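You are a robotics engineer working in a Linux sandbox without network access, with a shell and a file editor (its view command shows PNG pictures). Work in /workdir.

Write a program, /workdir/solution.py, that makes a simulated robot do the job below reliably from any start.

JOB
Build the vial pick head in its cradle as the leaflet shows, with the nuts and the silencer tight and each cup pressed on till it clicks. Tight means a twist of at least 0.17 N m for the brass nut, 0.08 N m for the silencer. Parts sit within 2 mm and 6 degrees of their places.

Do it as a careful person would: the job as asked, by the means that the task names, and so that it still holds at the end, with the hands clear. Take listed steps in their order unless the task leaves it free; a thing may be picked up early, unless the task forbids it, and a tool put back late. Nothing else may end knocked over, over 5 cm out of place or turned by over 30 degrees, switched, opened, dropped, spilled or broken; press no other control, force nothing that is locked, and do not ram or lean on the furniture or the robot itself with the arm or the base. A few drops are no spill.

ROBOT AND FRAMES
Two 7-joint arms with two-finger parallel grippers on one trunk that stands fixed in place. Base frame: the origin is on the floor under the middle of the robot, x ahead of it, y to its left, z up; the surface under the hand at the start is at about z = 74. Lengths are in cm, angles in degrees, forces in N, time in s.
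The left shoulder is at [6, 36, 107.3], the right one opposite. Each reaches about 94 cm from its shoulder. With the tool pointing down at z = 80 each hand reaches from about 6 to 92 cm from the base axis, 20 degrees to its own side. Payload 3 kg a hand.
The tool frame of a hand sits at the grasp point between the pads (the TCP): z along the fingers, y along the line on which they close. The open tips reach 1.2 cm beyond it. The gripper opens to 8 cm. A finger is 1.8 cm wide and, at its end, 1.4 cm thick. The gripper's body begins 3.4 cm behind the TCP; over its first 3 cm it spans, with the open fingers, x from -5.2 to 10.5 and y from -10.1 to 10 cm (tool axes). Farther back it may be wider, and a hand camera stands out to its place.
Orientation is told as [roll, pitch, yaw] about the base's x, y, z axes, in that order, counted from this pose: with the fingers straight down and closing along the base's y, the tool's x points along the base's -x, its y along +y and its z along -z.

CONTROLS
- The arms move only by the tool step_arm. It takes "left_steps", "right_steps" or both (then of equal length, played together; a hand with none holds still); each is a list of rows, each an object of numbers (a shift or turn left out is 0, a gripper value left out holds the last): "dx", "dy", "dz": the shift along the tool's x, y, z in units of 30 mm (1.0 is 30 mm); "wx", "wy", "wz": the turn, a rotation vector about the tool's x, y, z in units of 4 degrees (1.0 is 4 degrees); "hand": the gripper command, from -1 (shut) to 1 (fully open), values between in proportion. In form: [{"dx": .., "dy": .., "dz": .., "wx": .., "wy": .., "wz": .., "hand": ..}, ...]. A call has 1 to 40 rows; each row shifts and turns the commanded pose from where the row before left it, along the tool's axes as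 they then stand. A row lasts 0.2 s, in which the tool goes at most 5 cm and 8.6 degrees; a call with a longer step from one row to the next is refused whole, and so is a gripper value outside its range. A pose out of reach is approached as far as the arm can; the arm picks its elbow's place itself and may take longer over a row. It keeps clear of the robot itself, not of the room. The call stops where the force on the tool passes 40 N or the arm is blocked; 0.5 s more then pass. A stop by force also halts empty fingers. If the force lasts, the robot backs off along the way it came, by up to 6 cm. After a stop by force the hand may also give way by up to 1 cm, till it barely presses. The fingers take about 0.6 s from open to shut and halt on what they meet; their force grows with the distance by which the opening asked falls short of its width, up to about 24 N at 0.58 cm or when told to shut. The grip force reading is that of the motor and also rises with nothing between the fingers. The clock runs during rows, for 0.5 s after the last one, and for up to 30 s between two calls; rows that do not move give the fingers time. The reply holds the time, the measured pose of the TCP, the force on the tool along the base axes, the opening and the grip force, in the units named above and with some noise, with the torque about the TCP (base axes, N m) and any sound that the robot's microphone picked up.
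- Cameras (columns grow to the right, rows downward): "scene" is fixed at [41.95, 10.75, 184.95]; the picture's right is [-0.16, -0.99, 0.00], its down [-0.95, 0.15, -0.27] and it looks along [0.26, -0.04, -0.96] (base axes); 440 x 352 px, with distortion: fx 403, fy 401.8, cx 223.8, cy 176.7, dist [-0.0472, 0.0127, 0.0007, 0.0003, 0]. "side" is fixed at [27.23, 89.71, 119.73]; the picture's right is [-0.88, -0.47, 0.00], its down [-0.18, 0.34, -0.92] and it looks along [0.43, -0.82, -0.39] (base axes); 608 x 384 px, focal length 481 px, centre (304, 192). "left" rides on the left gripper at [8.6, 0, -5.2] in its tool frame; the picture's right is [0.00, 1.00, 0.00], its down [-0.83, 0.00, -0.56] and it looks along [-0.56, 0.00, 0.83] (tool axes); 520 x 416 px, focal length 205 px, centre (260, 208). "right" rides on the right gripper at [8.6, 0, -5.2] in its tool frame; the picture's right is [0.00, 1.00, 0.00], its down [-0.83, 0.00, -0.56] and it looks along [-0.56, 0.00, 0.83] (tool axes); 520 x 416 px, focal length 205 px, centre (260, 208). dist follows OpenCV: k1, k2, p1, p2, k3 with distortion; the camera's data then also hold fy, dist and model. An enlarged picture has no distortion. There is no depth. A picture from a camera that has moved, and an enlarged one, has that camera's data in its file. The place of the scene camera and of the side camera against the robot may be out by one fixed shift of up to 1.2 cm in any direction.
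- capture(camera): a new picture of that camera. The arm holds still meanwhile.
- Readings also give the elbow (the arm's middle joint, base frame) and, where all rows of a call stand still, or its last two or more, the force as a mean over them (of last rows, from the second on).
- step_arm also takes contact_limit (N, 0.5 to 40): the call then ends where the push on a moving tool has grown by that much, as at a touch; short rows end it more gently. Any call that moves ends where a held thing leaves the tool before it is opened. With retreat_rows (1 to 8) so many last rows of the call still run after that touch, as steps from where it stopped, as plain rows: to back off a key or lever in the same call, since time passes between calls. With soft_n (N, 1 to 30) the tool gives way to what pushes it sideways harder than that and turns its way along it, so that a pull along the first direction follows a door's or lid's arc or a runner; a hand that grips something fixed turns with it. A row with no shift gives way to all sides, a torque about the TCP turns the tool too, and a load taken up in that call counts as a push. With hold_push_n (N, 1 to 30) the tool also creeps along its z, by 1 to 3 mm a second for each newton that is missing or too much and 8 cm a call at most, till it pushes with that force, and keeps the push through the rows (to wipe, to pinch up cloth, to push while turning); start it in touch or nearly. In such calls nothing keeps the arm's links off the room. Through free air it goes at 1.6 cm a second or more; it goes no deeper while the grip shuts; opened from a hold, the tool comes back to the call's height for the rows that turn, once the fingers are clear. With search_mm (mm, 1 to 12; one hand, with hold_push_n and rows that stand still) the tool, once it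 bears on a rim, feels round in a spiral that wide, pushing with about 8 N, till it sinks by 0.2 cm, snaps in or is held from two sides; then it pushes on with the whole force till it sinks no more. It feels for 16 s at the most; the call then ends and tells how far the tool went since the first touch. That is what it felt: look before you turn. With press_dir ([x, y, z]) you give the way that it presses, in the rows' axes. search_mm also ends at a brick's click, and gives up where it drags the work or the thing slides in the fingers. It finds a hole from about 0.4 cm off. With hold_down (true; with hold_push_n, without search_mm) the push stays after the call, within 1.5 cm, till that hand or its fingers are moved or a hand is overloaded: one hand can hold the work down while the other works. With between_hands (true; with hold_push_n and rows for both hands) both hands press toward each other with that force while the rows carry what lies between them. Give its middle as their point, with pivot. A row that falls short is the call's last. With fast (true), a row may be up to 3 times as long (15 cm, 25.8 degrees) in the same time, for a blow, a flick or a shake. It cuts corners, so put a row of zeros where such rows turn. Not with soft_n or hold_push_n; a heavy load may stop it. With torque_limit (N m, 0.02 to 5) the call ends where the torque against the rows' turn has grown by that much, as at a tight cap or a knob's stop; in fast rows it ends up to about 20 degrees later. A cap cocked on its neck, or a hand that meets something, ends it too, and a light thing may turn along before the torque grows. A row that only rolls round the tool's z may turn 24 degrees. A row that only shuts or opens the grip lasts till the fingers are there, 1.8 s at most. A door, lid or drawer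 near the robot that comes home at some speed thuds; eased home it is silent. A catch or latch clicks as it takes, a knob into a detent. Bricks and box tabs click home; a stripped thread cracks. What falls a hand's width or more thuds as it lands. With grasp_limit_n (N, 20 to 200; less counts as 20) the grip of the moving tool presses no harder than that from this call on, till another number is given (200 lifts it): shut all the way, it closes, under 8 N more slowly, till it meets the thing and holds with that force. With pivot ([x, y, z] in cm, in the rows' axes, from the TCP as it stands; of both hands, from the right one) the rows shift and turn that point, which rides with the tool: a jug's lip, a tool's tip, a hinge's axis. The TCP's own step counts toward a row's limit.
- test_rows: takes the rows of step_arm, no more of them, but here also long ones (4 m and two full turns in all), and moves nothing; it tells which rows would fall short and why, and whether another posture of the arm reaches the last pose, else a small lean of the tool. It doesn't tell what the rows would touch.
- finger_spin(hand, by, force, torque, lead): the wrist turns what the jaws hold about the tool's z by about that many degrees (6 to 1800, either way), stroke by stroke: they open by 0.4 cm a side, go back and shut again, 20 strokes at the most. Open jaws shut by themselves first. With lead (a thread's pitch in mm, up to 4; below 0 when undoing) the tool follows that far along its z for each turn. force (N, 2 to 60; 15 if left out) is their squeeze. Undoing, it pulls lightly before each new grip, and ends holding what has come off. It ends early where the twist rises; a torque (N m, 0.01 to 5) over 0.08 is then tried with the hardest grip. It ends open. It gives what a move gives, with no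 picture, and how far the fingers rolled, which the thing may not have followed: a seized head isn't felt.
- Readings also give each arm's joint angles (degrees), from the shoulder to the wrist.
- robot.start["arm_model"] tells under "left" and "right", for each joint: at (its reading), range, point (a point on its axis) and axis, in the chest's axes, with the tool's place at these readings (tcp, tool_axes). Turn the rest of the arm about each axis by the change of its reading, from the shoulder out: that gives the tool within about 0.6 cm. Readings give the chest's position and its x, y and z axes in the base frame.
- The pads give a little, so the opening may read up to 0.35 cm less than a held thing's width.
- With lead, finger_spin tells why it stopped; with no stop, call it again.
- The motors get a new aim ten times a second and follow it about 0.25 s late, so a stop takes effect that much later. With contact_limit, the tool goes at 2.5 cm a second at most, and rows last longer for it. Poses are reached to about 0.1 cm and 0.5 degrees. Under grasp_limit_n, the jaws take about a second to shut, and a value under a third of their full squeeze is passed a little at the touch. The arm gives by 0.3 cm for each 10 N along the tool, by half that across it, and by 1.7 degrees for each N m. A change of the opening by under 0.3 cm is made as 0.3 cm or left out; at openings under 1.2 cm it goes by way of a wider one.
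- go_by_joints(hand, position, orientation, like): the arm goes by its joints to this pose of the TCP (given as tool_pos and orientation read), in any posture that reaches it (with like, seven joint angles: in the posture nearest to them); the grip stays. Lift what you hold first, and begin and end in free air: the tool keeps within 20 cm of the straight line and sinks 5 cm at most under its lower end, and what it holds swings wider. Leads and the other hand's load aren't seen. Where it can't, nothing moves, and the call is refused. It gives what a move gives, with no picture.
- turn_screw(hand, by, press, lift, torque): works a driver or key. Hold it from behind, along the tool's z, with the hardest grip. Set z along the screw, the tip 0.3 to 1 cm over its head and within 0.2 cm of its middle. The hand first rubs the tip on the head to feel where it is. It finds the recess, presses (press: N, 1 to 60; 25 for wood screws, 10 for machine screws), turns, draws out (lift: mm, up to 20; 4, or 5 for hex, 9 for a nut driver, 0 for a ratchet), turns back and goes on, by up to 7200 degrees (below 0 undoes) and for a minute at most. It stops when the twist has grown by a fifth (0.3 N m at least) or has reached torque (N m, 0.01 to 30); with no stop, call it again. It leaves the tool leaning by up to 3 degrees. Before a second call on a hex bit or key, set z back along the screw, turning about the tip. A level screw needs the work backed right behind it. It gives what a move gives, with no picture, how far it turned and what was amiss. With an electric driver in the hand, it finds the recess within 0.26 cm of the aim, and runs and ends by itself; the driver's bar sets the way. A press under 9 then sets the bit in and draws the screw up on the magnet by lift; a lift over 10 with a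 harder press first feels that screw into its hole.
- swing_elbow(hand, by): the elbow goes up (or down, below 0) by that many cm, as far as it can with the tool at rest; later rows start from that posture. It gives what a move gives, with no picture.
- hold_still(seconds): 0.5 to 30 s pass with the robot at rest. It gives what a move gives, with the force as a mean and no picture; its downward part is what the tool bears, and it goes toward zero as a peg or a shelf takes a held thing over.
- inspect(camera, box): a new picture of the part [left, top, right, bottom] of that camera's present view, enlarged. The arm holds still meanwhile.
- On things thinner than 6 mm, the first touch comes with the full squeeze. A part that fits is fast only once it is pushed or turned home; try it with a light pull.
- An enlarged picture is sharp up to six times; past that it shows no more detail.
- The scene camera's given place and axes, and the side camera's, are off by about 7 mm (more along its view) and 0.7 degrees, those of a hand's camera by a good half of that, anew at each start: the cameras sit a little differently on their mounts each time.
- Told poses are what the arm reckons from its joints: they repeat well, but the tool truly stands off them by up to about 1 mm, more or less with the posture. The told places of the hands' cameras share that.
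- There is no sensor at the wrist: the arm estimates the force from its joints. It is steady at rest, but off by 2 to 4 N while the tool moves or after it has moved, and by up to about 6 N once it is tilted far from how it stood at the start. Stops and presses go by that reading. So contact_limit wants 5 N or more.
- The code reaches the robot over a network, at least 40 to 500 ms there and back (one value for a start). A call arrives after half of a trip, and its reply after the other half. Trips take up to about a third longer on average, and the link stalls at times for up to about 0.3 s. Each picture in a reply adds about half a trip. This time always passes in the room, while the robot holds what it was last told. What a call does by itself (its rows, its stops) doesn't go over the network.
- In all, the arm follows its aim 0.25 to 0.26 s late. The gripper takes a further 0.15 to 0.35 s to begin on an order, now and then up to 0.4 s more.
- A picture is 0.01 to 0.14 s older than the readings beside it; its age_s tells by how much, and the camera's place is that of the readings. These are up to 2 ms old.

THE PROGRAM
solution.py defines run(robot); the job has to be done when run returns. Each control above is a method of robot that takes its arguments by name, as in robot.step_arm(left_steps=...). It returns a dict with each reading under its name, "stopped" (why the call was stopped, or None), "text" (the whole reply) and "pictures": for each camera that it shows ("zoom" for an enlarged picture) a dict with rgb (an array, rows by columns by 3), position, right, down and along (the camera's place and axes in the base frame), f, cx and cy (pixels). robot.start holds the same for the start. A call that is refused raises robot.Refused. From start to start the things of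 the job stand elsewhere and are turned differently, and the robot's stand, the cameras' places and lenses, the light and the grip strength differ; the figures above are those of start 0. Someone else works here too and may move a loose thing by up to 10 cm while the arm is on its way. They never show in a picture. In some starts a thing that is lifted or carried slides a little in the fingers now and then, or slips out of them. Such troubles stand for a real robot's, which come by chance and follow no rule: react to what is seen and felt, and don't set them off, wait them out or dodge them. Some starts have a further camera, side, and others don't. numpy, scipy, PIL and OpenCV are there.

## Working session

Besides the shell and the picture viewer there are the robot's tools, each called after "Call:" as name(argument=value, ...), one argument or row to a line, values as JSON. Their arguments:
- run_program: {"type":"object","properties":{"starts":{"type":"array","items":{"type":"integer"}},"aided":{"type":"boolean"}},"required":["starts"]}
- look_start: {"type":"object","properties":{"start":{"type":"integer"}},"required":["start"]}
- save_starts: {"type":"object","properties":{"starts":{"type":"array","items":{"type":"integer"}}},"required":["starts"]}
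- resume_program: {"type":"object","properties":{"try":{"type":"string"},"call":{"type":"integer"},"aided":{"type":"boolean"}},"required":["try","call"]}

Start 0 reads:
time_s: 0.0
left_tool_pos: [57.73, 15.37, 107.34]
left_orientation: [0.0, 0.1, -0.1]
left_force: [0.0, 0.0, 0.0]
left_wrist_torque: [0.0, 0.0, 0.0]
left_gripper_width: 8.0
left_grip_force: 0.0
left_joint angles: [17.9, 1.6, 3.9, 116.2, -0.1, 62.3, 21.7]
left_elbow: [14.52, 32.71, 138.69]
right_tool_pos: [57.56, -24.95, 100.6]
right_orientation: [0.0, 0.0, 0.0]
right_force: [0.0, 0.0, 0.0]
right_wrist_torque: [0.0, 0.0, 0.0]
right_gripper_width: 8.0
right_grip_force: 0.0
right_joint angles: [7.5, 0.9, 4.6, 127.6, -0.1, 51.5, 12.2]
right_elbow: [14.62, -34.19, 138.8]
chest position: [0.0, 0.01, 107.29]
chest axes: [[1.0, -0.0004, 0.0], [0.0004, 1.0, 0.0], [0.0, 0.0, 1.0]]
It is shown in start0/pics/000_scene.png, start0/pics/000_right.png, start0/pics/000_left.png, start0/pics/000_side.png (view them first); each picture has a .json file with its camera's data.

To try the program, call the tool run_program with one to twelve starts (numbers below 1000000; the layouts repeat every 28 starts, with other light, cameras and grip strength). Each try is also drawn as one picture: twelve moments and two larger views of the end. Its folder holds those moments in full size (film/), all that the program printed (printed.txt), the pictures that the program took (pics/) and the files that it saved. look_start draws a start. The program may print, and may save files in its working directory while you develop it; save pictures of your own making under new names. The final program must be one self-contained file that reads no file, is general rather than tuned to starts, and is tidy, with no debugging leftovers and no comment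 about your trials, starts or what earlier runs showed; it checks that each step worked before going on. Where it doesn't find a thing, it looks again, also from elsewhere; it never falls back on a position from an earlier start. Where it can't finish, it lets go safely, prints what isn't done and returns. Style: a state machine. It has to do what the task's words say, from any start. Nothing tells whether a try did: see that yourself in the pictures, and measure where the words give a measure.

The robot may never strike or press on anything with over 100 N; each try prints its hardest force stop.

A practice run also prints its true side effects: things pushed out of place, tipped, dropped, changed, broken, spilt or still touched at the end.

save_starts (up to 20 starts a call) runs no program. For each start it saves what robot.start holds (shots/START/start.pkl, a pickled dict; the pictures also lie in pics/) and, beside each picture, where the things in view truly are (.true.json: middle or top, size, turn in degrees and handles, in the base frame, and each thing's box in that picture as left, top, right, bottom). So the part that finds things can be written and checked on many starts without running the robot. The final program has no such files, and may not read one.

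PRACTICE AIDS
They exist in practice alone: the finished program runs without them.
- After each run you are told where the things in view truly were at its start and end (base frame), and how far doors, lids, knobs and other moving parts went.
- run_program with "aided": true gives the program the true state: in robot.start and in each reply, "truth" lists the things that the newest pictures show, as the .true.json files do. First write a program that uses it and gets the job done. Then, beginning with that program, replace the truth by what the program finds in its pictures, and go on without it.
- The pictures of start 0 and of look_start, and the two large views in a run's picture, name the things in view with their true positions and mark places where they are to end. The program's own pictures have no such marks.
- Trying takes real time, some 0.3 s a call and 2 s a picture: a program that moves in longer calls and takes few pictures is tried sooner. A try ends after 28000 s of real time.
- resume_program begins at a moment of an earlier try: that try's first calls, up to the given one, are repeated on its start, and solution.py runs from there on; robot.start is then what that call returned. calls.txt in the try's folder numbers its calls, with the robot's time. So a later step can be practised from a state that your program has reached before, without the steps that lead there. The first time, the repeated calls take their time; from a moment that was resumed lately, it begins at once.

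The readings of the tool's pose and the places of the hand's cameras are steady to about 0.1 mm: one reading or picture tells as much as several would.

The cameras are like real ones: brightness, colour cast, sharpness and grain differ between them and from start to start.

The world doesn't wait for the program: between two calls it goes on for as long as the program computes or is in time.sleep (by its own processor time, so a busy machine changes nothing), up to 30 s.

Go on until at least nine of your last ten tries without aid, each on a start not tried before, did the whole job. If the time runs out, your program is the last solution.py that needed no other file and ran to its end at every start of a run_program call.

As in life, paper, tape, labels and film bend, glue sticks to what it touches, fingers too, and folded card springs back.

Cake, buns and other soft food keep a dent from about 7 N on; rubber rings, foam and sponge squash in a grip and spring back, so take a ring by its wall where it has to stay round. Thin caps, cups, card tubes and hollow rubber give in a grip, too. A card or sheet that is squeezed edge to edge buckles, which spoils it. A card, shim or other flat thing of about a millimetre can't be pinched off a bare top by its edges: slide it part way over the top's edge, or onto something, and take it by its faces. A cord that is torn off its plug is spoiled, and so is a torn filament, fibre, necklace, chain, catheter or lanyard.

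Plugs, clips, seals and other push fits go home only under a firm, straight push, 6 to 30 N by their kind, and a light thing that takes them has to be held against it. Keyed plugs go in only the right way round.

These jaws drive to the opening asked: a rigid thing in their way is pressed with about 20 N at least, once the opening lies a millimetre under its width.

```bash
cd /workdir; ls -laR . | head -60; for f in start0/pics/*.json; do echo $f; cat $f; echo; done; nproc; free -g
```

```text
.:
total 16
drwxr-xr-x  4 agent agent 4096 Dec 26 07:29 .
drwxr-xr-x 22 root  root  4096 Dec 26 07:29 ..
drwxr-xr-x  2 agent agent 4096 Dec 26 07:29 pics
drwxr-xr-x  3 agent agent 4096 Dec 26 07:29 start0

./pics:
total 8
drwxr-xr-x 2 agent agent 4096 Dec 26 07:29 .
drwxr-xr-x 4 agent agent 4096 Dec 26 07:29 ..

./start0:
total 12
drwxr-xr-x 3 agent agent 4096 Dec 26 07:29 .
drwxr-xr-x 4 agent agent 4096 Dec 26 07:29 ..
drwxr-xr-x 2 agent agent 4096 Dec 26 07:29 pics

./start0/pics:
total 1068
drwxr-xr-x 2 agent agent   4096 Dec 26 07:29 .
drwxr-xr-x 3 agent agent   4096 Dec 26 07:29 ..
-rw-r--r-- 1 agent agent    191 Jan  1  1970 000_left.json
-rw-r--r-- 1 agent agent 292037 Jan  1  1970 000_left.png
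-rw-r--r-- 1 agent agent    193 Jan  1  1970 000_right.json
-rw-r--r-- 1 agent agent 239927 Jan  1  1970 000_right.png
-rw-r--r-- 1 agent agent    275 Jan  1  1970 000_scene.json
-rw-r--r-- 1 agent agent 213518 Jan  1  1970 000_scene.png
-rw-r--r-- 1 agent agent    196 Jan  1  1970 000_side.json
-rw-r--r-- 1 agent agent 312141 Jan  1  1970 000_side.png
start0/pics/000_left.json
{"position": [49.18, 15.36, 112.45], "right": [0.003, 1.0, 0.0002], "down": [0.828, -0.0026, 0.5607], "along": [0.5607, -0.0015, -0.828], "f": 204.6, "cx": 260.0, "cy": 208.0, "age_s": 0.023}
start0/pics/000_right.json
{"position": [48.9, -24.99, 105.8], "right": [0.0017, 1.0, 0.0003], "down": [0.8269, -0.0016, 0.5624], "along": [0.5624, -0.0008, -0.8269], "f": 204.6, "cx": 260.0, "cy": 208.0, "age_s": 0.038}
start0/pics/000_scene.json
{"position": [41.95, 10.75, 184.95], "right": [-0.1591, -0.9873, 0.0], "down": [-0.9519, 0.1534, -0.2653], "along": [0.2619, -0.0422, -0.9642], "f": 403.0, "cx": 223.8, "cy": 176.7, "fy": 401.8, "dist": [-0.0472, 0.0127, 0.0007, 0.0003, 0], "model": "radial", "age_s": 0.078}
start0/pics/000_side.json
{"position": [27.23, 89.71, 119.73], "right": [-0.8847, -0.4662, 0.0], "down": [-0.1797, 0.341, -0.9227], "along": [0.4302, -0.8163, -0.3855], "f": 480.9, "cx": 304.0, "cy": 192.0, "age_s": 0.095}
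2
               total        used        free      shared  buff/cache   available
Mem:               3           0           3           0           0           3
Swap:              0           0           0
```

View /workdir/start0/pics/000_scene.png

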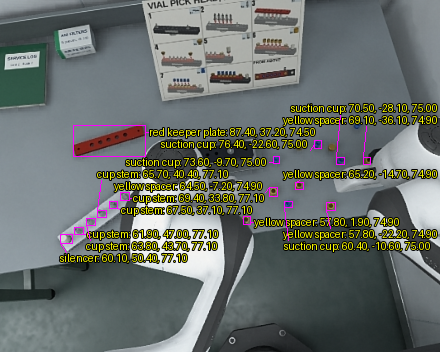

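View /workdir/start0/pics/000_right.png

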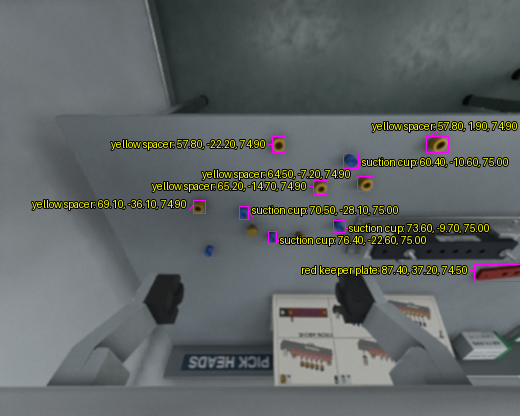

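View /workdir/start0/pics/000_left.png

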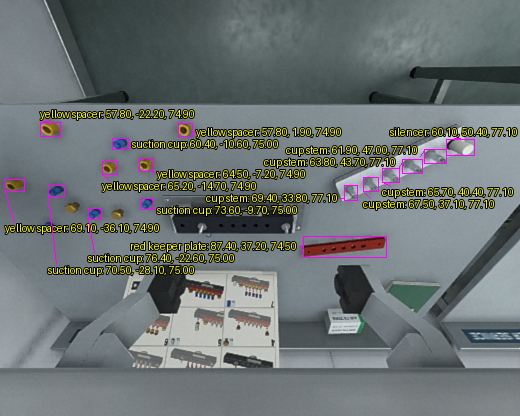

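View /workdir/start0/pics/000_side.png

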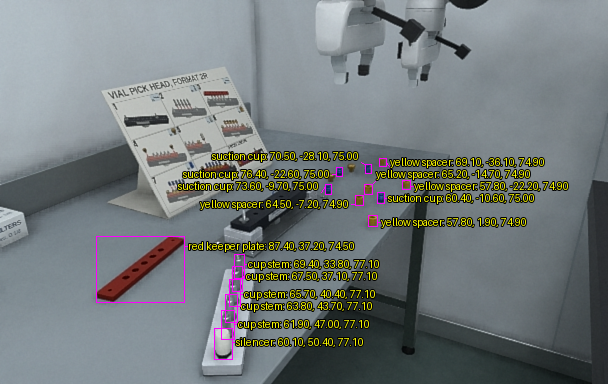

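Call:
save_starts(
  starts=[0,1,2,3,4,5,6,7,8,9,10,11,12,13],
)

```text
shots/0: start.pkl, pics/000_scene.true.json, pics/000_right.true.json, pics/000_left.true.json, pics/000_side.true.json
shots/1: start.pkl, pics/000_scene.true.json, pics/000_right.true.json, pics/000_left.true.json, pics/000_side.true.json
shots/2: start.pkl, pics/000_scene.true.json, pics/000_right.true.json, pics/000_left.true.json, pics/000_side.true.json
shots/3: start.pkl, pics/000_scene.true.json, pics/000_right.true.json, pics/000_left.true.json, pics/000_side.true.json
shots/4: start.pkl, pics/000_scene.true.json, pics/000_right.true.json, pics/000_left.true.json, pics/000_side.true.json
shots/5: start.pkl, pics/000_scene.true.json, pics/000_right.true.json, pics/000_left.true.json, pics/000_side.true.json
shots/6: start.pkl, pics/000_scene.true.json, pics/000_right.true.json, pics/000_left.true.json, pics/000_side.true.json
shots/7: start.pkl, pics/000_scene.true.json, pics/000_right.true.json, pics/000_left.true.json, pics/000_side.true.json
shots/8: start.pkl, pics/000_scene.true.json, pics/000_right.true.json, pics/000_left.true.json, pics/000_side.true.json
shots/9: start.pkl, pics/000_scene.true.json, pics/000_right.true.json, pics/000_left.true.json, pics/000_side.true.json
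shots/10: start.pkl, pics/000_scene.true.json, pics/000_right.true.json, pics/000_left.true.json, pics/000_side.true.json
shots/11: start.pkl, pics/000_scene.true.json, pics/000_right.true.json, pics/000_left.true.json, pics/000_side.true.json
shots/12: start.pkl, pics/000_scene.true.json, pics/000_right.true.json, pics/000_left.true.json, pics/000_side.true.json
shots/13: start.pkl, pics/000_scene.true.json, pics/000_right.true.json, pics/000_left.true.json, pics/000_side.true.json
```

Call:
look_start(
  start=1,
)

```text
time_s: 0.0
left_tool_pos: [57.68, 19.08, 104.36]
left_orientation: [0.0, 0.0, -0.1]
left_force: [0.0, 0.0, 0.0]
left_wrist_torque: [0.0, 0.0, 0.0]
left_gripper_width: 7.99
left_grip_force: 0.0
left_joint angles: [12.5, 0.9, 5.6, 121.6, -0.1, 57.4, 18.1]
left_elbow: [14.39, 33.3, 138.81]
right_tool_pos: [50.81, -30.85, 104.71]
right_orientation: [0.0, 0.0, 0.0]
right_force: [0.0, 0.0, 0.0]
right_wrist_torque: [0.0, 0.0, 0.0]
right_gripper_width: 7.99
right_grip_force: 0.0
right_joint angles: [1.6, -15.0, 4.8, 138.8, 1.5, 56.1, 5.4]
right_elbow: [5.71, -35.32, 139.98]
chest position: [-0.0, 0.01, 107.31]
chest axes: [[1.0, -0.0004, 0.0], [0.0004, 1.0, 0.0], [0.0, 0.0, 1.0]]
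pictures: runs/002_start1/pics/000_scene.png, runs/002_start1/pics/000_right.png, runs/002_start1/pics/000_left.png, runs/002_start1/pics/000_side.png
```

```bash
cd /workdir; ls shots/0 shots/0/pics; for f in shots/0/pics/*.true.json; do echo $f; cat $f; echo; done; python3 -c "
import pickle,numpy as np
s=pickle.load(open('shots/0/start.pkl','rb'))
for k,v in s.items():
    if k=='pictures':
        for c,p in v.items(): print(c,{a:(b.shape if a=='rgb' else b) for a,b in p.items()})
    else: print(k,':',v)
"; python3 --version; pip list 2>/dev/null
```

```text
shots/0:
pics
start.pkl

shots/0/pics:
000_left.json
000_left.png
000_left.true.json
000_right.json
000_right.png
000_right.true.json
000_scene.json
000_scene.png
000_scene.true.json
000_side.json
000_side.png
000_side.true.json
shots/0/pics/000_left.true.json
{"time_s": 0.0, "things": [{"name": "red keeper plate", "centre": [87.4, 37.2, 74.5], "size": [20.8, 3.4, 1.0], "yaw": -81.0, "tilt": 0, "foot_top_z": [74.0, 75.0], "box": [303, 236, 386, 257]}, {"name": "cup stem", "centre": [61.9, 47.0, 77.1], "size": [1.8, 1.8, 5.4], "yaw": -61.0, "tilt": 0, "foot_top_z": [74.4, 79.8], "box": [424, 149, 446, 163]}, {"name": "yellow spacer", "centre": [57.8, 1.9, 74.9], "size": [1.9, 1.9, 1.8], "yaw": -126.0, "tilt": 0, "foot_top_z": [74.0, 75.8], "box": [178, 123, 192, 136]}, {"name": "cup stem", "centre": [63.8, 43.7, 77.1], "size": [1.8, 1.8, 5.4], "yaw": -61.0, "tilt": 0, "foot_top_z": [74.4, 79.8], "box": [402, 159, 422, 173]}, {"name": "yellow spacer", "centre": [64.5, -7.2, 74.9], "size": [1.9, 1.9, 1.8], "yaw": -118.0, "tilt": 0, "foot_top_z": [74.0, 75.8], "box": [139, 158, 153, 171]}, {"name": "cup stem", "centre": [65.7, 40.4, 77.1], "size": [1.8, 1.8, 5.4], "yaw": -61.0, "tilt": 0, "foot_top_z": [74.4, 79.8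], "box": [382, 168, 399, 182]}, {"name": "yellow spacer", "centre": [65.2, -14.7, 74.9], "size": [1.9, 1.9, 1.8], "yaw": -87.0, "tilt": 0, "foot_top_z": [74.0, 75.8], "box": [102, 161, 117, 174]}, {"name": "cup stem", "centre": [67.5, 37.1, 77.1], "size": [1.8, 1.8, 5.4], "yaw": -61.0, "tilt": 0, "foot_top_z": [74.4, 79.8], "box": [363, 177, 378, 191]}, {"name": "yellow spacer", "centre": [57.8, -22.2, 74.9], "size": [1.9, 1.9, 1.8], "yaw": -114.0, "tilt": 0, "foot_top_z": [74.0, 75.8], "box": [40, 122, 60, 136]}, {"name": "cup stem", "centre": [69.4, 33.8, 77.1], "size": [1.8, 1.8, 5.4], "yaw": -61.0, "tilt": 0, "foot_top_z": [74.4, 79.8], "box": [344, 185, 357, 200]}, {"name": "yellow spacer", "centre": [69.1, -36.1, 74.9], "size": [1.9, 1.9, 1.8], "yaw": -56.0, "tilt": 0, "foot_top_z": [74.0, 75.8], "box": [5, 179, 24, 191]}, {"name": "silencer", "centre": [60.1, 50.4, 77.1], "size": [2.0, 2.0, 4.3], "yaw": -61.0, "tilt": 0, "foot_top_z": [75.0, 79.3], "box": [446, 139, 474, 155]}, {"name": "suction cup", "centre": [73.6, -9.7, 75.0], "size": [1.6, 1.6, 2.0], "yaw": -113.0, "tilt": 0, "foot_top_z": [74.0, 76.1], "box": [141, 198, 153, 209]}, {"name": "suction cup", "centre": [60.4, -10.6, 75.0], "size": [1.6, 1.6, 2.0], "yaw": -126.0, "tilt": 0, "foot_top_z": [74.0, 76.1], "box": [112, 138, 128, 149]}, {"name": "suction cup", "centre": [76.4, -22.6, 75.0], "size": [1.6, 1.6, 2.0], "yaw": -68.0, "tilt": 0, "foot_top_z": [74.0, 76.1], "box": [88, 208, 101, 219]}, {"name": "suction cup", "centre": [70.5, -28.1, 75.0], "size": [1.6, 1.6, 2.0], "yaw": -74.0, "tilt": 0, "foot_top_z": [74.0, 76.1], "box": [48, 185, 64, 196]}]}
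shots/0/pics/000_right.true.json
{"time_s": 0.0, "things": [{"name": "red keeper plate", "centre": [87.4, 37.2, 74.5], "size": [20.8, 3.4, 1.0], "yaw": -81.0, "tilt": 0, "foot_top_z": [74.0, 75.0], "box": [474, 264, 520, 281]}, {"name": "cup stem", "centre": [61.9, 47.0, 77.1], "size": [1.8, 1.8, 5.4], "yaw": -61.0, "tilt": 0, "foot_top_z": [74.4, 79.8]}, {"name": "yellow spacer", "centre": [57.8, 1.9, 74.9], "size": [1.9, 1.9, 1.8], "yaw": -126.0, "tilt": 0, "foot_top_z": [74.0, 75.8], "box": [426, 136, 448, 152]}, {"name": "cup stem", "centre": [63.8, 43.7, 77.1], "size": [1.8, 1.8, 5.4], "yaw": -61.0, "tilt": 0, "foot_top_z": [74.4, 79.8]}, {"name": "yellow spacer", "centre": [64.5, -7.2, 74.9], "size": [1.9, 1.9, 1.8], "yaw": -118.0, "tilt": 0, "foot_top_z": [74.0, 75.8], "box": [357, 176, 373, 191]}, {"name": "cup stem", "centre": [65.7, 40.4, 77.1], "size": [1.8, 1.8, 5.4], "yaw": -61.0, "tilt": 0, "foot_top_z": [74.4, 79.8]}, {"name": "yellow spacer", "centre": [65.2, -14.7, 74.9], "size": [1.9, 1.9, 1.8], "yaw": -87.0, "tilt": 0, "foot_top_z": [74.0, 75.8], "box": [313, 180, 327, 194]}, {"name": "cup stem", "centre": [67.5, 37.1, 77.1], "size": [1.8, 1.8, 5.4], "yaw": -61.0, "tilt": 0, "foot_top_z": [74.4, 79.8]}, {"name": "yellow spacer", "centre": [57.8, -22.2, 74.9], "size": [1.9, 1.9, 1.8], "yaw": -114.0, "tilt": 0, "foot_top_z": [74.0, 75.8], "box": [272, 136, 285, 152]}, {"name": "cup stem", "centre": [69.4, 33.8, 77.1], "size": [1.8, 1.8, 5.4], "yaw": -61.0, "tilt": 0, "foot_top_z": [74.4, 79.8]}, {"name": "yellow spacer", "centre": [69.1, -36.1, 74.9], "size": [1.9, 1.9, 1.8], "yaw": -56.0, "tilt": 0, "foot_top_z": [74.0, 75.8], "box": [193, 200, 205, 213]}, {"name": "silencer", "centre": [60.1, 50.4, 77.1], "size": [2.0, 2.0, 4.3], "yaw": -61.0, "tilt":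 0, "foot_top_z": [75.0, 79.3]}, {"name": "suction cup", "centre": [73.6, -9.7, 75.0], "size": [1.6, 1.6, 2.0], "yaw": -113.0, "tilt": 0, "foot_top_z": [74.0, 76.1], "box": [333, 220, 345, 232]}, {"name": "suction cup", "centre": [60.4, -10.6, 75.0], "size": [1.6, 1.6, 2.0], "yaw": -126.0, "tilt": 0, "foot_top_z": [74.0, 76.1], "box": [343, 153, 358, 168]}, {"name": "suction cup", "centre": [76.4, -22.6, 75.0], "size": [1.6, 1.6, 2.0], "yaw": -68.0, "tilt": 0, "foot_top_z": [74.0, 76.1], "box": [268, 231, 276, 243]}, {"name": "suction cup", "centre": [70.5, -28.1, 75.0], "size": [1.6, 1.6, 2.0], "yaw": -74.0, "tilt": 0, "foot_top_z": [74.0, 76.1], "box": [239, 206, 248, 219]}]}
shots/0/pics/000_scene.true.json
{"time_s": 0.0, "things": [{"name": "red keeper plate", "centre": [87.4, 37.2, 74.5], "size": [20.8, 3.4, 1.0], "yaw": -81.0, "tilt": 0, "foot_top_z": [74.0, 75.0], "box": [73, 125, 145, 156]}, {"name": "cup stem", "centre": [61.9, 47.0, 77.1], "size": [1.8, 1.8, 5.4], "yaw": -61.0, "tilt": 0, "foot_top_z": [74.4, 79.8], "box": [74, 227, 83, 234]}, {"name": "yellow spacer", "centre": [57.8, 1.9, 74.9], "size": [1.9, 1.9, 1.8], "yaw": -126.0, "tilt": 0, "foot_top_z": [74.0, 75.8], "box": [243, 216, 250, 224]}, {"name": "cup stem", "centre": [63.8, 43.7, 77.1], "size": [1.8, 1.8, 5.4], "yaw": -61.0, "tilt": 0, "foot_top_z": [74.4, 79.8], "box": [86, 218, 95, 225]}, {"name": "yellow spacer", "centre": [64.5, -7.2, 74.9], "size": [1.9, 1.9, 1.8], "yaw": -118.0, "tilt": 0, "foot_top_z": [74.0, 75.8], "box": [269, 187, 277, 196]}, {"name": "cup stem", "centre": [65.7, 40.4, 77.1], "size": [1.8, 1.8, 5.4], "yaw": -61.0, "tilt": 0, "foot_top_z": [74.4, 79.8], "box": [97, 210, 106, 217]}, {"name": "yellow spacer", "centre": [65.2, -14.7, 74.9], "size": [1.9, 1.9, 1.8], "yaw":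 -87.0, "tilt": 0, "foot_top_z": [74.0, 75.8], "box": [295, 182, 303, 189]}, {"name": "cup stem", "centre": [67.5, 37.1, 77.1], "size": [1.8, 1.8, 5.4], "yaw": -61.0, "tilt": 0, "foot_top_z": [74.4, 79.8], "box": [109, 201, 117, 208]}, {"name": "yellow spacer", "centre": [57.8, -22.2, 74.9], "size": [1.9, 1.9, 1.8], "yaw": -114.0, "tilt": 0, "foot_top_z": [74.0, 75.8], "box": [326, 202, 335, 210]}, {"name": "cup stem", "centre": [69.4, 33.8, 77.1], "size": [1.8, 1.8, 5.4], "yaw": -61.0, "tilt": 0, "foot_top_z": [74.4, 79.8], "box": [120, 192, 129, 200]}, {"name": "yellow spacer", "centre": [69.1, -36.1, 74.9], "size": [1.9, 1.9, 1.8], "yaw": -56.0, "tilt": 0, "foot_top_z": [74.0, 75.8], "box": [363, 157, 370, 164]}, {"name": "silencer", "centre": [60.1, 50.4, 77.1], "size": [2.0, 2.0, 4.3], "yaw": -61.0, "tilt": 0, "foot_top_z": [75.0, 79.3], "box": [60, 234, 72, 243]}, {"name": "suction cup", "centre": [73.6, -9.7, 75.0], "size": [1.6, 1.6, 2.0], "yaw": -113.0, "tilt": 0, "foot_top_z": [74.0, 76.1], "box": [273, 156, 279, 163]}, {"name": "suction cup", "centre": [60.4, -10.6, 75.0], "size": [1.6, 1.6, 2.0], "yaw": -126.0, "tilt": 0, "foot_top_z": [74.0, 76.1], "box": [284, 201, 292, 207]}, {"name": "suction cup", "centre": [76.4, -22.6, 75.0], "size": [1.6, 1.6, 2.0], "yaw": -68.0, "tilt": 0, "foot_top_z": [74.0, 76.1], "box": [314, 140, 321, 148]}, {"name": "suction cup", "centre": [70.5, -28.1, 75.0], "size": [1.6, 1.6, 2.0], "yaw": -74.0, "tilt": 0, "foot_top_z": [74.0, 76.1], "box": [336, 157, 344, 164]}]}
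shots/0/pics/000_side.true.json
{"time_s": 0.0, "things": [{"name": "red keeper plate", "centre": [87.4, 37.2, 74.5], "size": [20.8, 3.4, 1.0], "yaw": -81.0, "tilt": 0, "foot_top_z": [74.0, 75.0], "box": [96, 236, 184, 302]}, {"name": "cup stem", "centre": [61.9, 47.0, 77.1], "size": [1.8, 1.8, 5.4], "yaw": -61.0, "tilt": 0, "foot_top_z": [74.4, 79.8], "box": [221, 310, 234, 339]}, {"name": "yellow spacer", "centre": [57.8, 1.9, 74.9], "size": [1.9, 1.9, 1.8], "yaw": -126.0, "tilt": 0, "foot_top_z": [74.0, 75.8], "box": [368, 215, 377, 226]}, {"name": "cup stem", "centre": [63.8, 43.7, 77.1], "size": [1.8, 1.8, 5.4], "yaw": -61.0, "tilt": 0, "foot_top_z": [74.4, 79.8], "box": [225, 294, 237, 322]}, {"name": "yellow spacer", "centre": [64.5, -7.2, 74.9], "size": [1.9, 1.9, 1.8], "yaw": -118.0, "tilt": 0, "foot_top_z": [74.0, 75.8], "box": [355, 195, 363, 205]}, {"name": "cup stem", "centre": [65.7, 40.4, 77.1], "size": [1.8, 1.8, 5.4], "yaw": -61.0, "tilt": 0, "foot_top_z": [74.4, 79.8], "box": [229, 279, 240, 306]}, {"name": "yellow spacer", "centre": [65.2, -14.7, 74.9], "size": [1.9, 1.9, 1.8], "yaw": -87.0, "tilt": 0, "foot_top_z": [74.0, 75.8], "box": [364, 184, 372, 194]}, {"name": "cup stem", "centre": [67.5, 37.1, 77.1], "size": [1.8, 1.8, 5.4], "yaw": -61.0, "tilt": 0, "foot_top_z": [74.4, 79.8], "box": [232, 266, 242, 291]}, {"name": "yellow spacer", "centre": [57.8, -22.2, 74.9], "size": [1.9, 1.9, 1.8], "yaw": -114.0, "tilt": 0, "foot_top_z": [74.0, 75.8], "box": [402, 180, 410, 189]}, {"name": "cup stem", "centre": [69.4, 33.8, 77.1], "size": [1.8, 1.8, 5.4], "yaw": -61.0, "tilt": 0, "foot_top_z": [74.4, 79.8], "box": [234, 254, 244, 278]}, {"name": "yellow spacer", "centre": [69.1, -36.1, 74.9], "size": [1.9, 1.9, 1.8], "yaw": -56.0, "tilt": 0, "foot_top_z":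 [74.0, 75.8], "box": [379, 158, 386, 166]}, {"name": "silencer", "centre": [60.1, 50.4, 77.1], "size": [2.0, 2.0, 4.3], "yaw": -61.0, "tilt": 0, "foot_top_z": [75.0, 79.3], "box": [214, 328, 232, 359]}, {"name": "suction cup", "centre": [73.6, -9.7, 75.0], "size": [1.6, 1.6, 2.0], "yaw": -113.0, "tilt": 0, "foot_top_z": [74.0, 76.1], "box": [325, 184, 331, 194]}, {"name": "suction cup", "centre": [60.4, -10.6, 75.0], "size": [1.6, 1.6, 2.0], "yaw": -126.0, "tilt": 0, "foot_top_z": [74.0, 76.1], "box": [377, 192, 384, 203]}, {"name": "suction cup", "centre": [76.4, -22.6, 75.0], "size": [1.6, 1.6, 2.0], "yaw": -68.0, "tilt": 0, "foot_top_z": [74.0, 76.1], "box": [336, 167, 342, 176]}, {"name": "suction cup", "centre": [70.5, -28.1, 75.0], "size": [1.6, 1.6, 2.0], "yaw": -74.0, "tilt": 0, "foot_top_z": [74.0, 76.1], "box": [365, 164, 371, 173]}]}
stopped : None
text : time_s: 0.0
left_tool_pos: [57.73, 15.37, 107.34]
left_orientation: [0.0, 0.1, -0.1]
left_force: [0.0, 0.0, 0.0]
left_wrist_torque: [0.0, 0.0, 0.0]
left_gripper_width: 8.0
left_grip_force: 0.0
left_joint angles: [17.9, 1.6, 3.9, 116.2, -0.1, 62.3, 21.7]
left_elbow: [14.52, 32.71, 138.69]
right_tool_pos: [57.56, -24.95, 100.6]
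right_orientation: [0.0, 0.0, 0.0]
right_force: [0.0, 0.0, 0.0]
right_wrist_torque: [0.0, 0.0, 0.0]
right_gripper_width: 8.0
right_grip_force: 0.0
right_joint angles: [7.5, 0.9, 4.6, 127.6, -0.1, 51.5, 12.2]
right_elbow: [14.62, -34.19, 138.8]
chest position: [0.0, 0.01, 107.29]
chest axes: [[1.0, -0.0004, 0.0], [0.0004, 1.0, 0.0], [0.0, 0.0, 1.0]]
time_s : 0.0
left_tool_pos : [57.73, 15.37, 107.34]
left_orientation : [0.0, 0.1, -0.1]
left_force : [0.0, 0.0, 0.0]
left_wrist_torque : [0.0, 0.0, 0.0]
left_gripper_width : 8.0
left_grip_force : 0.0
left_joint angles : [17.9, 1.6, 3.9, 116.2, -0.1, 62.3, 21.7]
left_elbow : [14.52, 32.71, 138.69]
right_tool_pos : [57.56, -24.95, 100.6]
right_orientation : [0.0, 0.0, 0.0]
right_force : [0.0, 0.0, 0.0]
right_wrist_torque : [0.0, 0.0, 0.0]
right_gripper_width : 8.0
right_grip_force : 0.0
right_joint angles : [7.5, 0.9, 4.6, 127.6, -0.1, 51.5, 12.2]
right_elbow : [14.62, -34.19, 138.8]
chest position : [0.0, 0.01, 107.29]
chest axes : [[1.0, -0.0004, 0.0], [0.0004, 1.0, 0.0], [0.0, 0.0, 1.0]]
scene {'position': array([ 41.95,  10.75, 184.95]), 'right': array([-0.1591, -0.9873,  0.    ]), 'down': array([-0.9519,  0.1534, -0.2653]), 'along': array([ 0.2619, -0.0422, -0.9642]), 'f': 403.0, 'cx': 223.8, 'cy': 176.7, 'fy': 401.8, 'dist': array([-0.0472,  0.0127,  0.0007,  0.0003,  0.    ]), 'model': 'radial', 'age_s': 0.078, 'rgb': (352, 440, 3)}
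right {'position': array([ 48.9 , -24.99, 105.8 ]), 'right': array([1.7e-03, 1.0e+00, 3.0e-04]), 'down': array([ 0.8269, -0.0016,  0.5624]), 'along': array([ 5.624e-01, -8.000e-04, -8.269e-01]), 'f': 204.6, 'cx': 260.0, 'cy': 208.0, 'age_s': 0.038, 'rgb': (416, 520, 3)}
left {'position': array([ 49.18,  15.36, 112.45]), 'right': array([3.e-03, 1.e+00, 2.e-04]), 'down': array([ 0.828 , -0.0026,  0.5607]), 'along': array([ 0.5607, -0.0015, -0.828 ]), 'f': 204.6, 'cx': 260.0, 'cy': 208.0, 'age_s': 0.023, 'rgb': (416, 520, 3)}
side {'position': array([ 27.23,  89.71, 119.73]), 'right': array([-0.8847, -0.4662,  0.    ]), 'down': array([-0.1797,  0.341 , -0.9227]), 'along': array([ 0.4302, -0.8163, -0.3855]), 'f': 480.9, 'cx': 304.0, 'cy': 192.0, 'age_s': 0.095, 'rgb': (384, 608, 3)}
arm_model : {'left': {'at': [17.86, 1.57, 3.89, 116.23, -0.12, 62.28, 21.72], 'range': [[-164.0, 164.0], [-99.0, 99.0], [-164.0, 164.0], [6.0, 174.0], [-164.0, 164.0], [-33.0, 179.0], [-209.0, 119.0]], 'point': [[6.0, 36.0, 0.0], [6.0, 36.0, 0.0], [6.83, 35.73, 31.59], [14.49, 32.68, 31.36], [49.6, 18.65, 20.75], [49.6, 18.65, 20.75], [57.76, 15.39, 10.04]], 'axis': [[0.0, 0.0, -1.0], [0.3066, 0.9518, 0.0], [-0.0261, 0.0084, -0.9996], [0.3705, 0.9288, -0.0019], [-0.8213, 0.3285, 0.4664], [0.3714, 0.9285, 0.0], [0.0014, -0.0005, 1.0]], 'slides': [False, False, False, False, False, False, False], 'tcp': [57.75, 15.39, 0.04], 'tool_axes': [[-1.0, 0.0013, 0.0014], [0.0013, 1.0, 0.0005], [-0.0014, 0.0005, -1.0]]}, 'right': {'at': [7.51, 0.93, 4.59, 127.57, -0.07, 51.46, 12.16], 'range': [[-164.0, 164.0], [-99.0, 99.0], [-164.0, 164.0], [6.0, 174.0], [-164.0, 164.0], [-33.0, 179.0], [-209.0, 119.0]], 'point': [[6.0, -36.0, 0.0], [6.0, -36.0, 0.0], [6.51, -35.93, 31.6], [14.58, -34.2, 31.46], [48.98, -26.8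, 14.01], [48.98, -26.8, 14.01], [57.58, -24.94, 3.32]], 'axis': [[0.0, 0.0, 1.0], [-0.1307, 0.9914, 0.0], [0.0162, 0.0021, 0.9999], [-0.2097, 0.9778, 0.0013], [0.765, 0.1649, -0.6226], [-0.2105, 0.9776, 0.0003], [0.0005, 0.0005, -1.0]], 'slides': [False, False, False, False, False, False, False], 'tcp': [57.59, -24.94, -6.68], 'tool_axes': [[-1.0, 0.0002, -0.0005], [0.0002, 1.0, 0.0005], [0.0005, 0.0005, -1.0]]}}
Python 3.13.15
```

View /workdir/runs/002_start1/pics/000_scene.png

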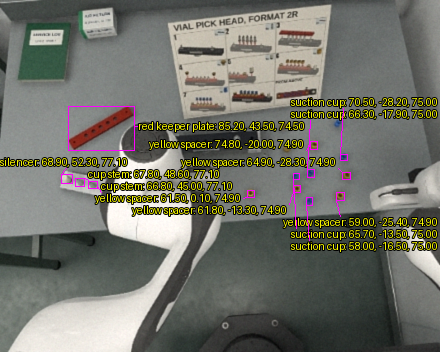

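```bash
cd /workdir; mkdir -p dev; cat > dev/mont.py <<'E'
import pickle,numpy as np,cv2,sys
from PIL import Image
def mont(ims,cols):
    h=max(i.shape[0] for i in ims);w=max(i.shape[1] for i in ims)
    rows=(len(ims)+cols-1)//cols
    M=np.zeros((rows*h,cols*w,3),np.uint8)
    for k,i in enumerate(ims): M[k//cols*h:k//cols*h+i.shape[0],k%cols*w:k%cols*w+i.shape[1]]=i
    return M
if __name__=='__main__':
    ims=[]
    for s in range(12):
        d=pickle.load(open(f'shots/{s}/start.pkl','rb'))
        im=d['pictures']['scene']['rgb'].copy()
        cv2.putText(im,str(s),(5,20),0,0.7,(255,255,0),2)
        ims.append(im)
        print(s,list(d['pictures']),d['left_tool_pos'],d['right_tool_pos'],d['chest position'],d['pictures']['scene']['position'],d['pictures']['left']['f'],d['pictures']['right']['f'], [ (k,v['rgb'].shape) for k,v in d['pictures'].items()])
    Image.fromarray(mont(ims,4)).save('dev/m_scene.png')
E
python3 dev/mont.py
cat > solution.py <<'E'
import numpy as np
from PIL import Image
def run(robot):
    r=robot.inspect(camera='scene',box=[135,0,310,110])
    print(r['text'])
    r=robot.inspect(camera='side',box=[90,55,290,225])
    print({k:v for k,v in r['pictures']['zoom'].items() if k!='rgb'}, r['pictures']['zoom']['rgb'].shape)
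    r=robot.inspect(camera='left',box=[160,190,310,250])
    print({k:v for k,v in r['pictures']['zoom'].items() if k!='rgb'}, r['pictures']['zoom']['rgb'].shape)
    r=robot.inspect(camera='left',box=[330,120,480,210])
    r=robot.inspect(camera='left',box=[30,160,160,230])
    r=robot.go_by_joints(hand='left',position=[78,8,104],orientation=[0,0,0])
    print(r['text'])
    r=robot.capture(camera='left')
    print(r['text'])
E
```

```text
0 ['scene', 'right', 'left', 'side'] [57.73, 15.37, 107.34] [57.56, -24.95, 100.6] [0.0, 0.01, 107.29] [ 41.95  10.75 184.95] 204.6 204.6 [('scene', (352, 440, 3)), ('right', (416, 520, 3)), ('left', (416, 520, 3)), ('side', (384, 608, 3))]
1 ['scene', 'right', 'left', 'side'] [57.68, 19.08, 104.36] [50.81, -30.85, 104.71] [-0.0, 0.01, 107.31] [ 37.1    8.54 187.04] 204.6 204.6 [('scene', (352, 440, 3)), ('right', (416, 520, 3)), ('left', (416, 520, 3)), ('side', (384, 608, 3))]
2 ['scene', 'right', 'left', 'side'] [59.3, 19.21, 101.32] [47.59, -30.03, 105.11] [0.02, -0.01, 107.31] [ 92.56 -49.62 167.27] 204.6 204.6 [('scene', (352, 440, 3)), ('right', (416, 520, 3)), ('left', (416, 520, 3)), ('side', (384, 608, 3))]
3 ['scene', 'right', 'left', 'side'] [50.18, 25.6, 101.84] [50.43, -18.04, 104.95] [0.01, -0.0, 107.3] [ 51.99  81.45 153.4 ] 204.6 204.6 [('scene', (352, 440, 3)), ('right', (416, 520, 3)), ('left', (416, 520, 3)), ('side', (384, 608, 3))]
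4 ['scene', 'right', 'left', 'side'] [48.84, 16.2, 103.89] [57.39, -23.71, 100.89] [0.0, -0.01, 107.31] [ 35.59  13.43 182.66] 204.6 204.6 [('scene', (352, 440, 3)), ('right', (416, 520, 3)), ('left', (416, 520, 3)), ('side', (384, 608, 3))]
5 ['scene', 'right', 'left', 'side'] [48.74, 18.23, 106.02] [51.5, -22.51, 103.75] [0.02, -0.01, 107.33] [ 43.75 117.97 160.82] 204.6 204.6 [('scene', (352, 440, 3)), ('right', (416, 520, 3)), ('left', (416, 520, 3)), ('side', (384, 608, 3))]
6 ['scene', 'right', 'left', 'side'] [55.76, 15.58, 103.24] [49.08, -26.62, 102.33] [-0.01, -0.01, 107.29] [ 48.47 -47.93 158.64] 204.6 204.6 [('scene', (352, 440, 3)), ('right', (416, 520, 3)), ('left', (416, 520, 3)), ('side', (384, 608, 3))]
7 ['scene', 'right', 'left', 'side'] [59.91, 15.94, 105.25] [62.4, -30.99, 103.04] [-0.0, 0.01, 107.31] [ 43.36  14.75 183.83] 204.6 204.6 [('scene', (352, 440, 3)), ('right', (416, 520, 3)), ('left', (416, 520, 3)), ('side', (384, 608, 3))]
8 ['scene', 'right', 'left', 'side'] [57.4, 26.55, 107.73] [46.36, -23.57, 104.75] [0.01, -0.01, 107.32] [ 71.34 -10.16 183.55] 204.6 204.6 [('scene', (352, 440, 3)), ('right', (416, 520, 3)), ('left', (416, 520, 3)), ('side', (384, 608, 3))]
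9 ['scene', 'right', 'left', 'side'] [55.49, 25.85, 109.26] [45.97, -26.59, 110.22] [0.0, -0.01, 107.29] [ 45.42  23.93 184.64] 204.6 204.6 [('scene', (352, 440, 3)), ('right', (416, 520, 3)), ('left', (416, 520, 3)), ('side', (384, 608, 3))]
10 ['scene', 'right', 'left', 'side'] [61.56, 23.8, 106.04] [52.82, -23.88, 100.7] [0.0, -0.0, 107.3] [ 19.16  83.77 142.45] 204.6 204.6 [('scene', (352, 440, 3)), ('right', (416, 520, 3)), ('left', (416, 520, 3)), ('side', (384, 608, 3))]
11 ['scene', 'right', 'left', 'side'] [63.47, 28.46, 103.8] [47.06, -25.3, 106.29] [0.01, 0.03, 107.28] [ 98.04 -38.11 163.45] 204.6 204.6 [('scene', (352, 440, 3)), ('right', (416, 520, 3)), ('left', (416, 520, 3)), ('side', (384, 608, 3))]
```

View /workdir/dev/m_scene.png

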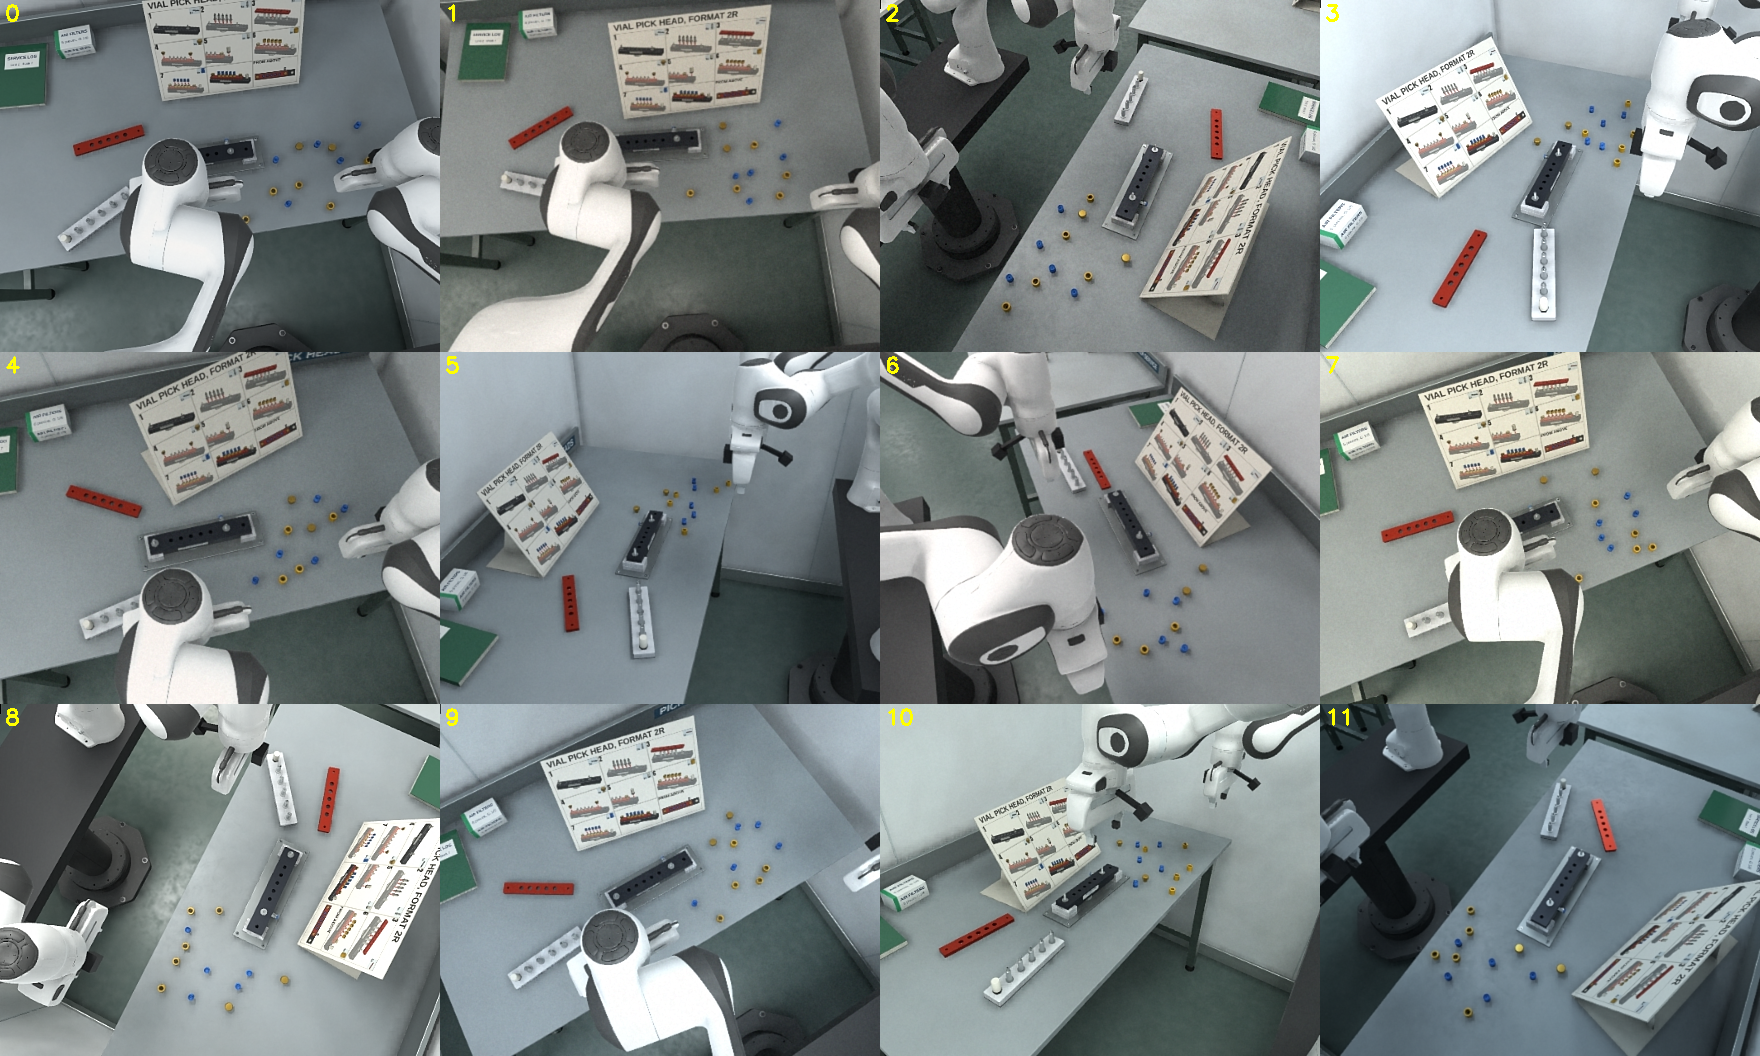

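Call:
run_program(
  starts=[0],
  aided=true,
)

```text
start 0: the program ran to its end; ended at 3 s after 7 calls; force stops 0; side effects: none; picture: runs/003_start0/film.png
truly, at the start (base frame, cm): red keeper plate middle [87.4, 37.2, 74.5], turned -81.0 degrees; cup stem middle [61.9, 47.0, 77.1], turned -61.0 degrees; yellow spacer middle [57.8, 1.9, 74.9], turned -126.0 degrees; cup stem middle [63.8, 43.7, 77.1], turned -61.0 degrees; yellow spacer middle [64.5, -7.2, 74.9], turned -118.0 degrees; cup stem middle [65.7, 40.4, 77.1], turned -61.0 degrees; yellow spacer middle [65.2, -14.7, 74.9], turned -87.0 degrees; cup stem middle [67.5, 37.1, 77.1], turned -61.0 degrees; yellow spacer middle [57.8, -22.2, 74.9], turned -114.0 degrees; cup stem middle [69.4, 33.8, 77.1], turned -61.0 degrees; yellow spacer middle [69.1, -36.1, 74.9], turned -56.0 degrees; silencer middle [60.1, 50.4, 77.1], turned -61.0 degrees; suction cup middle [73.6, -9.7, 75.0], turned -113.0 degrees; suction cup middle [60.4, -10.6, 75.0], turned -126.0 degrees; suction cup middle [76.4, -22.6, 75.0], turned -68.0 degrees; suction cup middle [70.5, -28.1, 75.0], turned -74.0 degrees
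truly, at the end (base frame, cm): red keeper plate middle [87.4, 37.2, 74.5], turned -81.0 degrees; cup stem middle [61.9, 47.0, 77.1], turned -61.0 degrees; yellow spacer middle [57.8, 1.9, 74.9], turned -126.0 degrees; cup stem middle [63.8, 43.7, 77.1], turned -61.0 degrees; yellow spacer middle [64.5, -7.2, 74.9], turned -118.0 degrees; cup stem middle [65.7, 40.4, 77.1], turned -61.0 degrees; yellow spacer middle [65.2, -14.7, 74.9], turned -87.0 degrees; cup stem middle [67.5, 37.1, 77.1], turned -61.0 degrees; yellow spacer middle [57.8, -22.2, 74.9], turned -114.0 degrees; cup stem middle [69.4, 33.8, 77.1], turned -61.0 degrees; yellow spacer middle [69.1, -36.1, 74.9], turned -56.0 degrees; silencer middle [60.1, 50.4, 77.1], turned -61.0 degrees; suction cup middle [73.6, -9.7, 75.0], turned -113.0 degrees; suction cup middle [60.4, -10.6, 75.0], turned -126.0 degrees; suction cup middle [76.4, -22.6, 75.0], turned -68.0 degrees; suction cup middle [70.5, -28.1, 75.0], turned -74.0 degrees
2.49 times; it has an f, cx and cy of its own
{'position': array([ 27.23,  89.71, 119.73]), 'right': array([-0.8847, -0.4662,  0.    ]), 'down': array([-0.1797,  0.341 , -0.9227]), 'along': array([ 0.4302, -0.8163, -0.3855]), 'f': 1086.2, 'cx': 561.5, 'cy': 309.5, 'age_s': 0.101} (384, 608, 3)
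{'position': array([ 49.17,  15.39, 112.44]), 'right': array([2.3e-03, 1.0e+00, 4.0e-04]), 'down': array([ 0.8281, -0.0022,  0.5605]), 'along': array([ 0.5605, -0.001 , -0.8281]), 'f': 709.3, 'cx': 346.7, 'cy': 166.4, 'age_s': 0.033} (416, 520, 3)
time_s: 3.0
left_tool_pos: [78.03, 7.99, 103.99]
left_orientation: [-0.2, 0.1, -0.2]
left_force: [-0.1, -0.1, 0.9]
left_wrist_torque: [0.04, 0.08, 0.18]
left_gripper_width: 8.0
left_grip_force: 0.1
left_joint angles: [21.1, 49.3, 0.2, 48.4, 0.1, 82.4, 21.0]
left_elbow: [33.4, 25.41, 121.61]
right_tool_pos: [57.57, -24.93, 100.61]
right_orientation: [0.0, 0.0, 0.0]
right_force: [-0.2, 0.2, -0.1]
right_wrist_torque: [-0.07, 0.02, -0.05]
right_gripper_width: 8.0
right_grip_force: 0.0
right_joint angles: [7.5, 0.9, 4.6, 127.6, -0.1, 51.5, 12.2]
right_elbow: [14.62, -34.19, 138.8]
chest position: [0.0, 0.01, 107.29]
chest axes: [[1.0, 0.0, 0.0], [0.0, 1.0, 0.0], [0.0, 0.0, 1.0]]
taken
```

```bash
cd /workdir; ls -R runs/003_start0; cat runs/003_start0/calls.txt; head -30 runs/003_start0/printed.txt; python3 - <<'E'
import sys,glob;sys.path.insert(0,'dev')
from mont import *
fs=sorted(f for f in glob.glob('runs/003_start0/pics/*.png') if '000_' not in f)
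print(fs)
Image.fromarray(mont([np.array(Image.open(f).convert('RGB')) for f in fs],3)).save('dev/m.png')
E
```

```text
runs/003_start0:
calls.txt
film
film.png
pics
printed.txt
solution.py

runs/003_start0/film:
00_0s.png
01_0s.png
02_0s.png
03_0s.png
04_0s.png
05_0s.png
06_3s.png
07_3s.png
08_3s.png
09_3s.png
10_3s.png
11_3s.png

runs/003_start0/pics:
000_left.json
000_left.png
000_right.json
000_right.png
000_scene.json
000_scene.png
000_side.json
000_side.png
001_zoom.json
001_zoom.png
002_zoom.json
002_zoom.png
003_zoom.json
003_zoom.png
004_zoom.json
004_zoom.png
005_zoom.json
005_zoom.png
007_left.json
007_left.png
1 0.1 s inspect
2 0.1 s inspect
3 0.2 s inspect
4 0.3 s inspect
5 0.4 s inspect
6 3.0 s go_by_joints
7 3.1 s capture
2.49 times; it has an f, cx and cy of its own
{'position': array([ 27.23,  89.71, 119.73]), 'right': array([-0.8847, -0.4662,  0.    ]), 'down': array([-0.1797,  0.341 , -0.9227]), 'along': array([ 0.4302, -0.8163, -0.3855]), 'f': 1086.2, 'cx': 561.5, 'cy': 309.5, 'age_s': 0.101} (384, 608, 3)
{'position': array([ 49.17,  15.39, 112.44]), 'right': array([2.3e-03, 1.0e+00, 4.0e-04]), 'down': array([ 0.8281, -0.0022,  0.5605]), 'along': array([ 0.5605, -0.001 , -0.8281]), 'f': 709.3, 'cx': 346.7, 'cy': 166.4, 'age_s': 0.033} (416, 520, 3)
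time_s: 3.0
left_tool_pos: [78.03, 7.99, 103.99]
left_orientation: [-0.2, 0.1, -0.2]
left_force: [-0.1, -0.1, 0.9]
left_wrist_torque: [0.04, 0.08, 0.18]
left_gripper_width: 8.0
left_grip_force: 0.1
left_joint angles: [21.1, 49.3, 0.2, 48.4, 0.1, 82.4, 21.0]
left_elbow: [33.4, 25.41, 121.61]
right_tool_pos: [57.57, -24.93, 100.61]
right_orientation: [0.0, 0.0, 0.0]
right_force: [-0.2, 0.2, -0.1]
right_wrist_torque: [-0.07, 0.02, -0.05]
right_gripper_width: 8.0
right_grip_force: 0.0
right_joint angles: [7.5, 0.9, 4.6, 127.6, -0.1, 51.5, 12.2]
right_elbow: [14.62, -34.19, 138.8]
chest position: [0.0, 0.01, 107.29]
chest axes: [[1.0, 0.0, 0.0], [0.0, 1.0, 0.0], [0.0, 0.0, 1.0]]
taken
['runs/003_start0/pics/001_zoom.png', 'runs/003_start0/pics/002_zoom.png', 'runs/003_start0/pics/003_zoom.png', 'runs/003_start0/pics/004_zoom.png', 'runs/003_start0/pics/005_zoom.png', 'runs/003_start0/pics/007_left.png']
```

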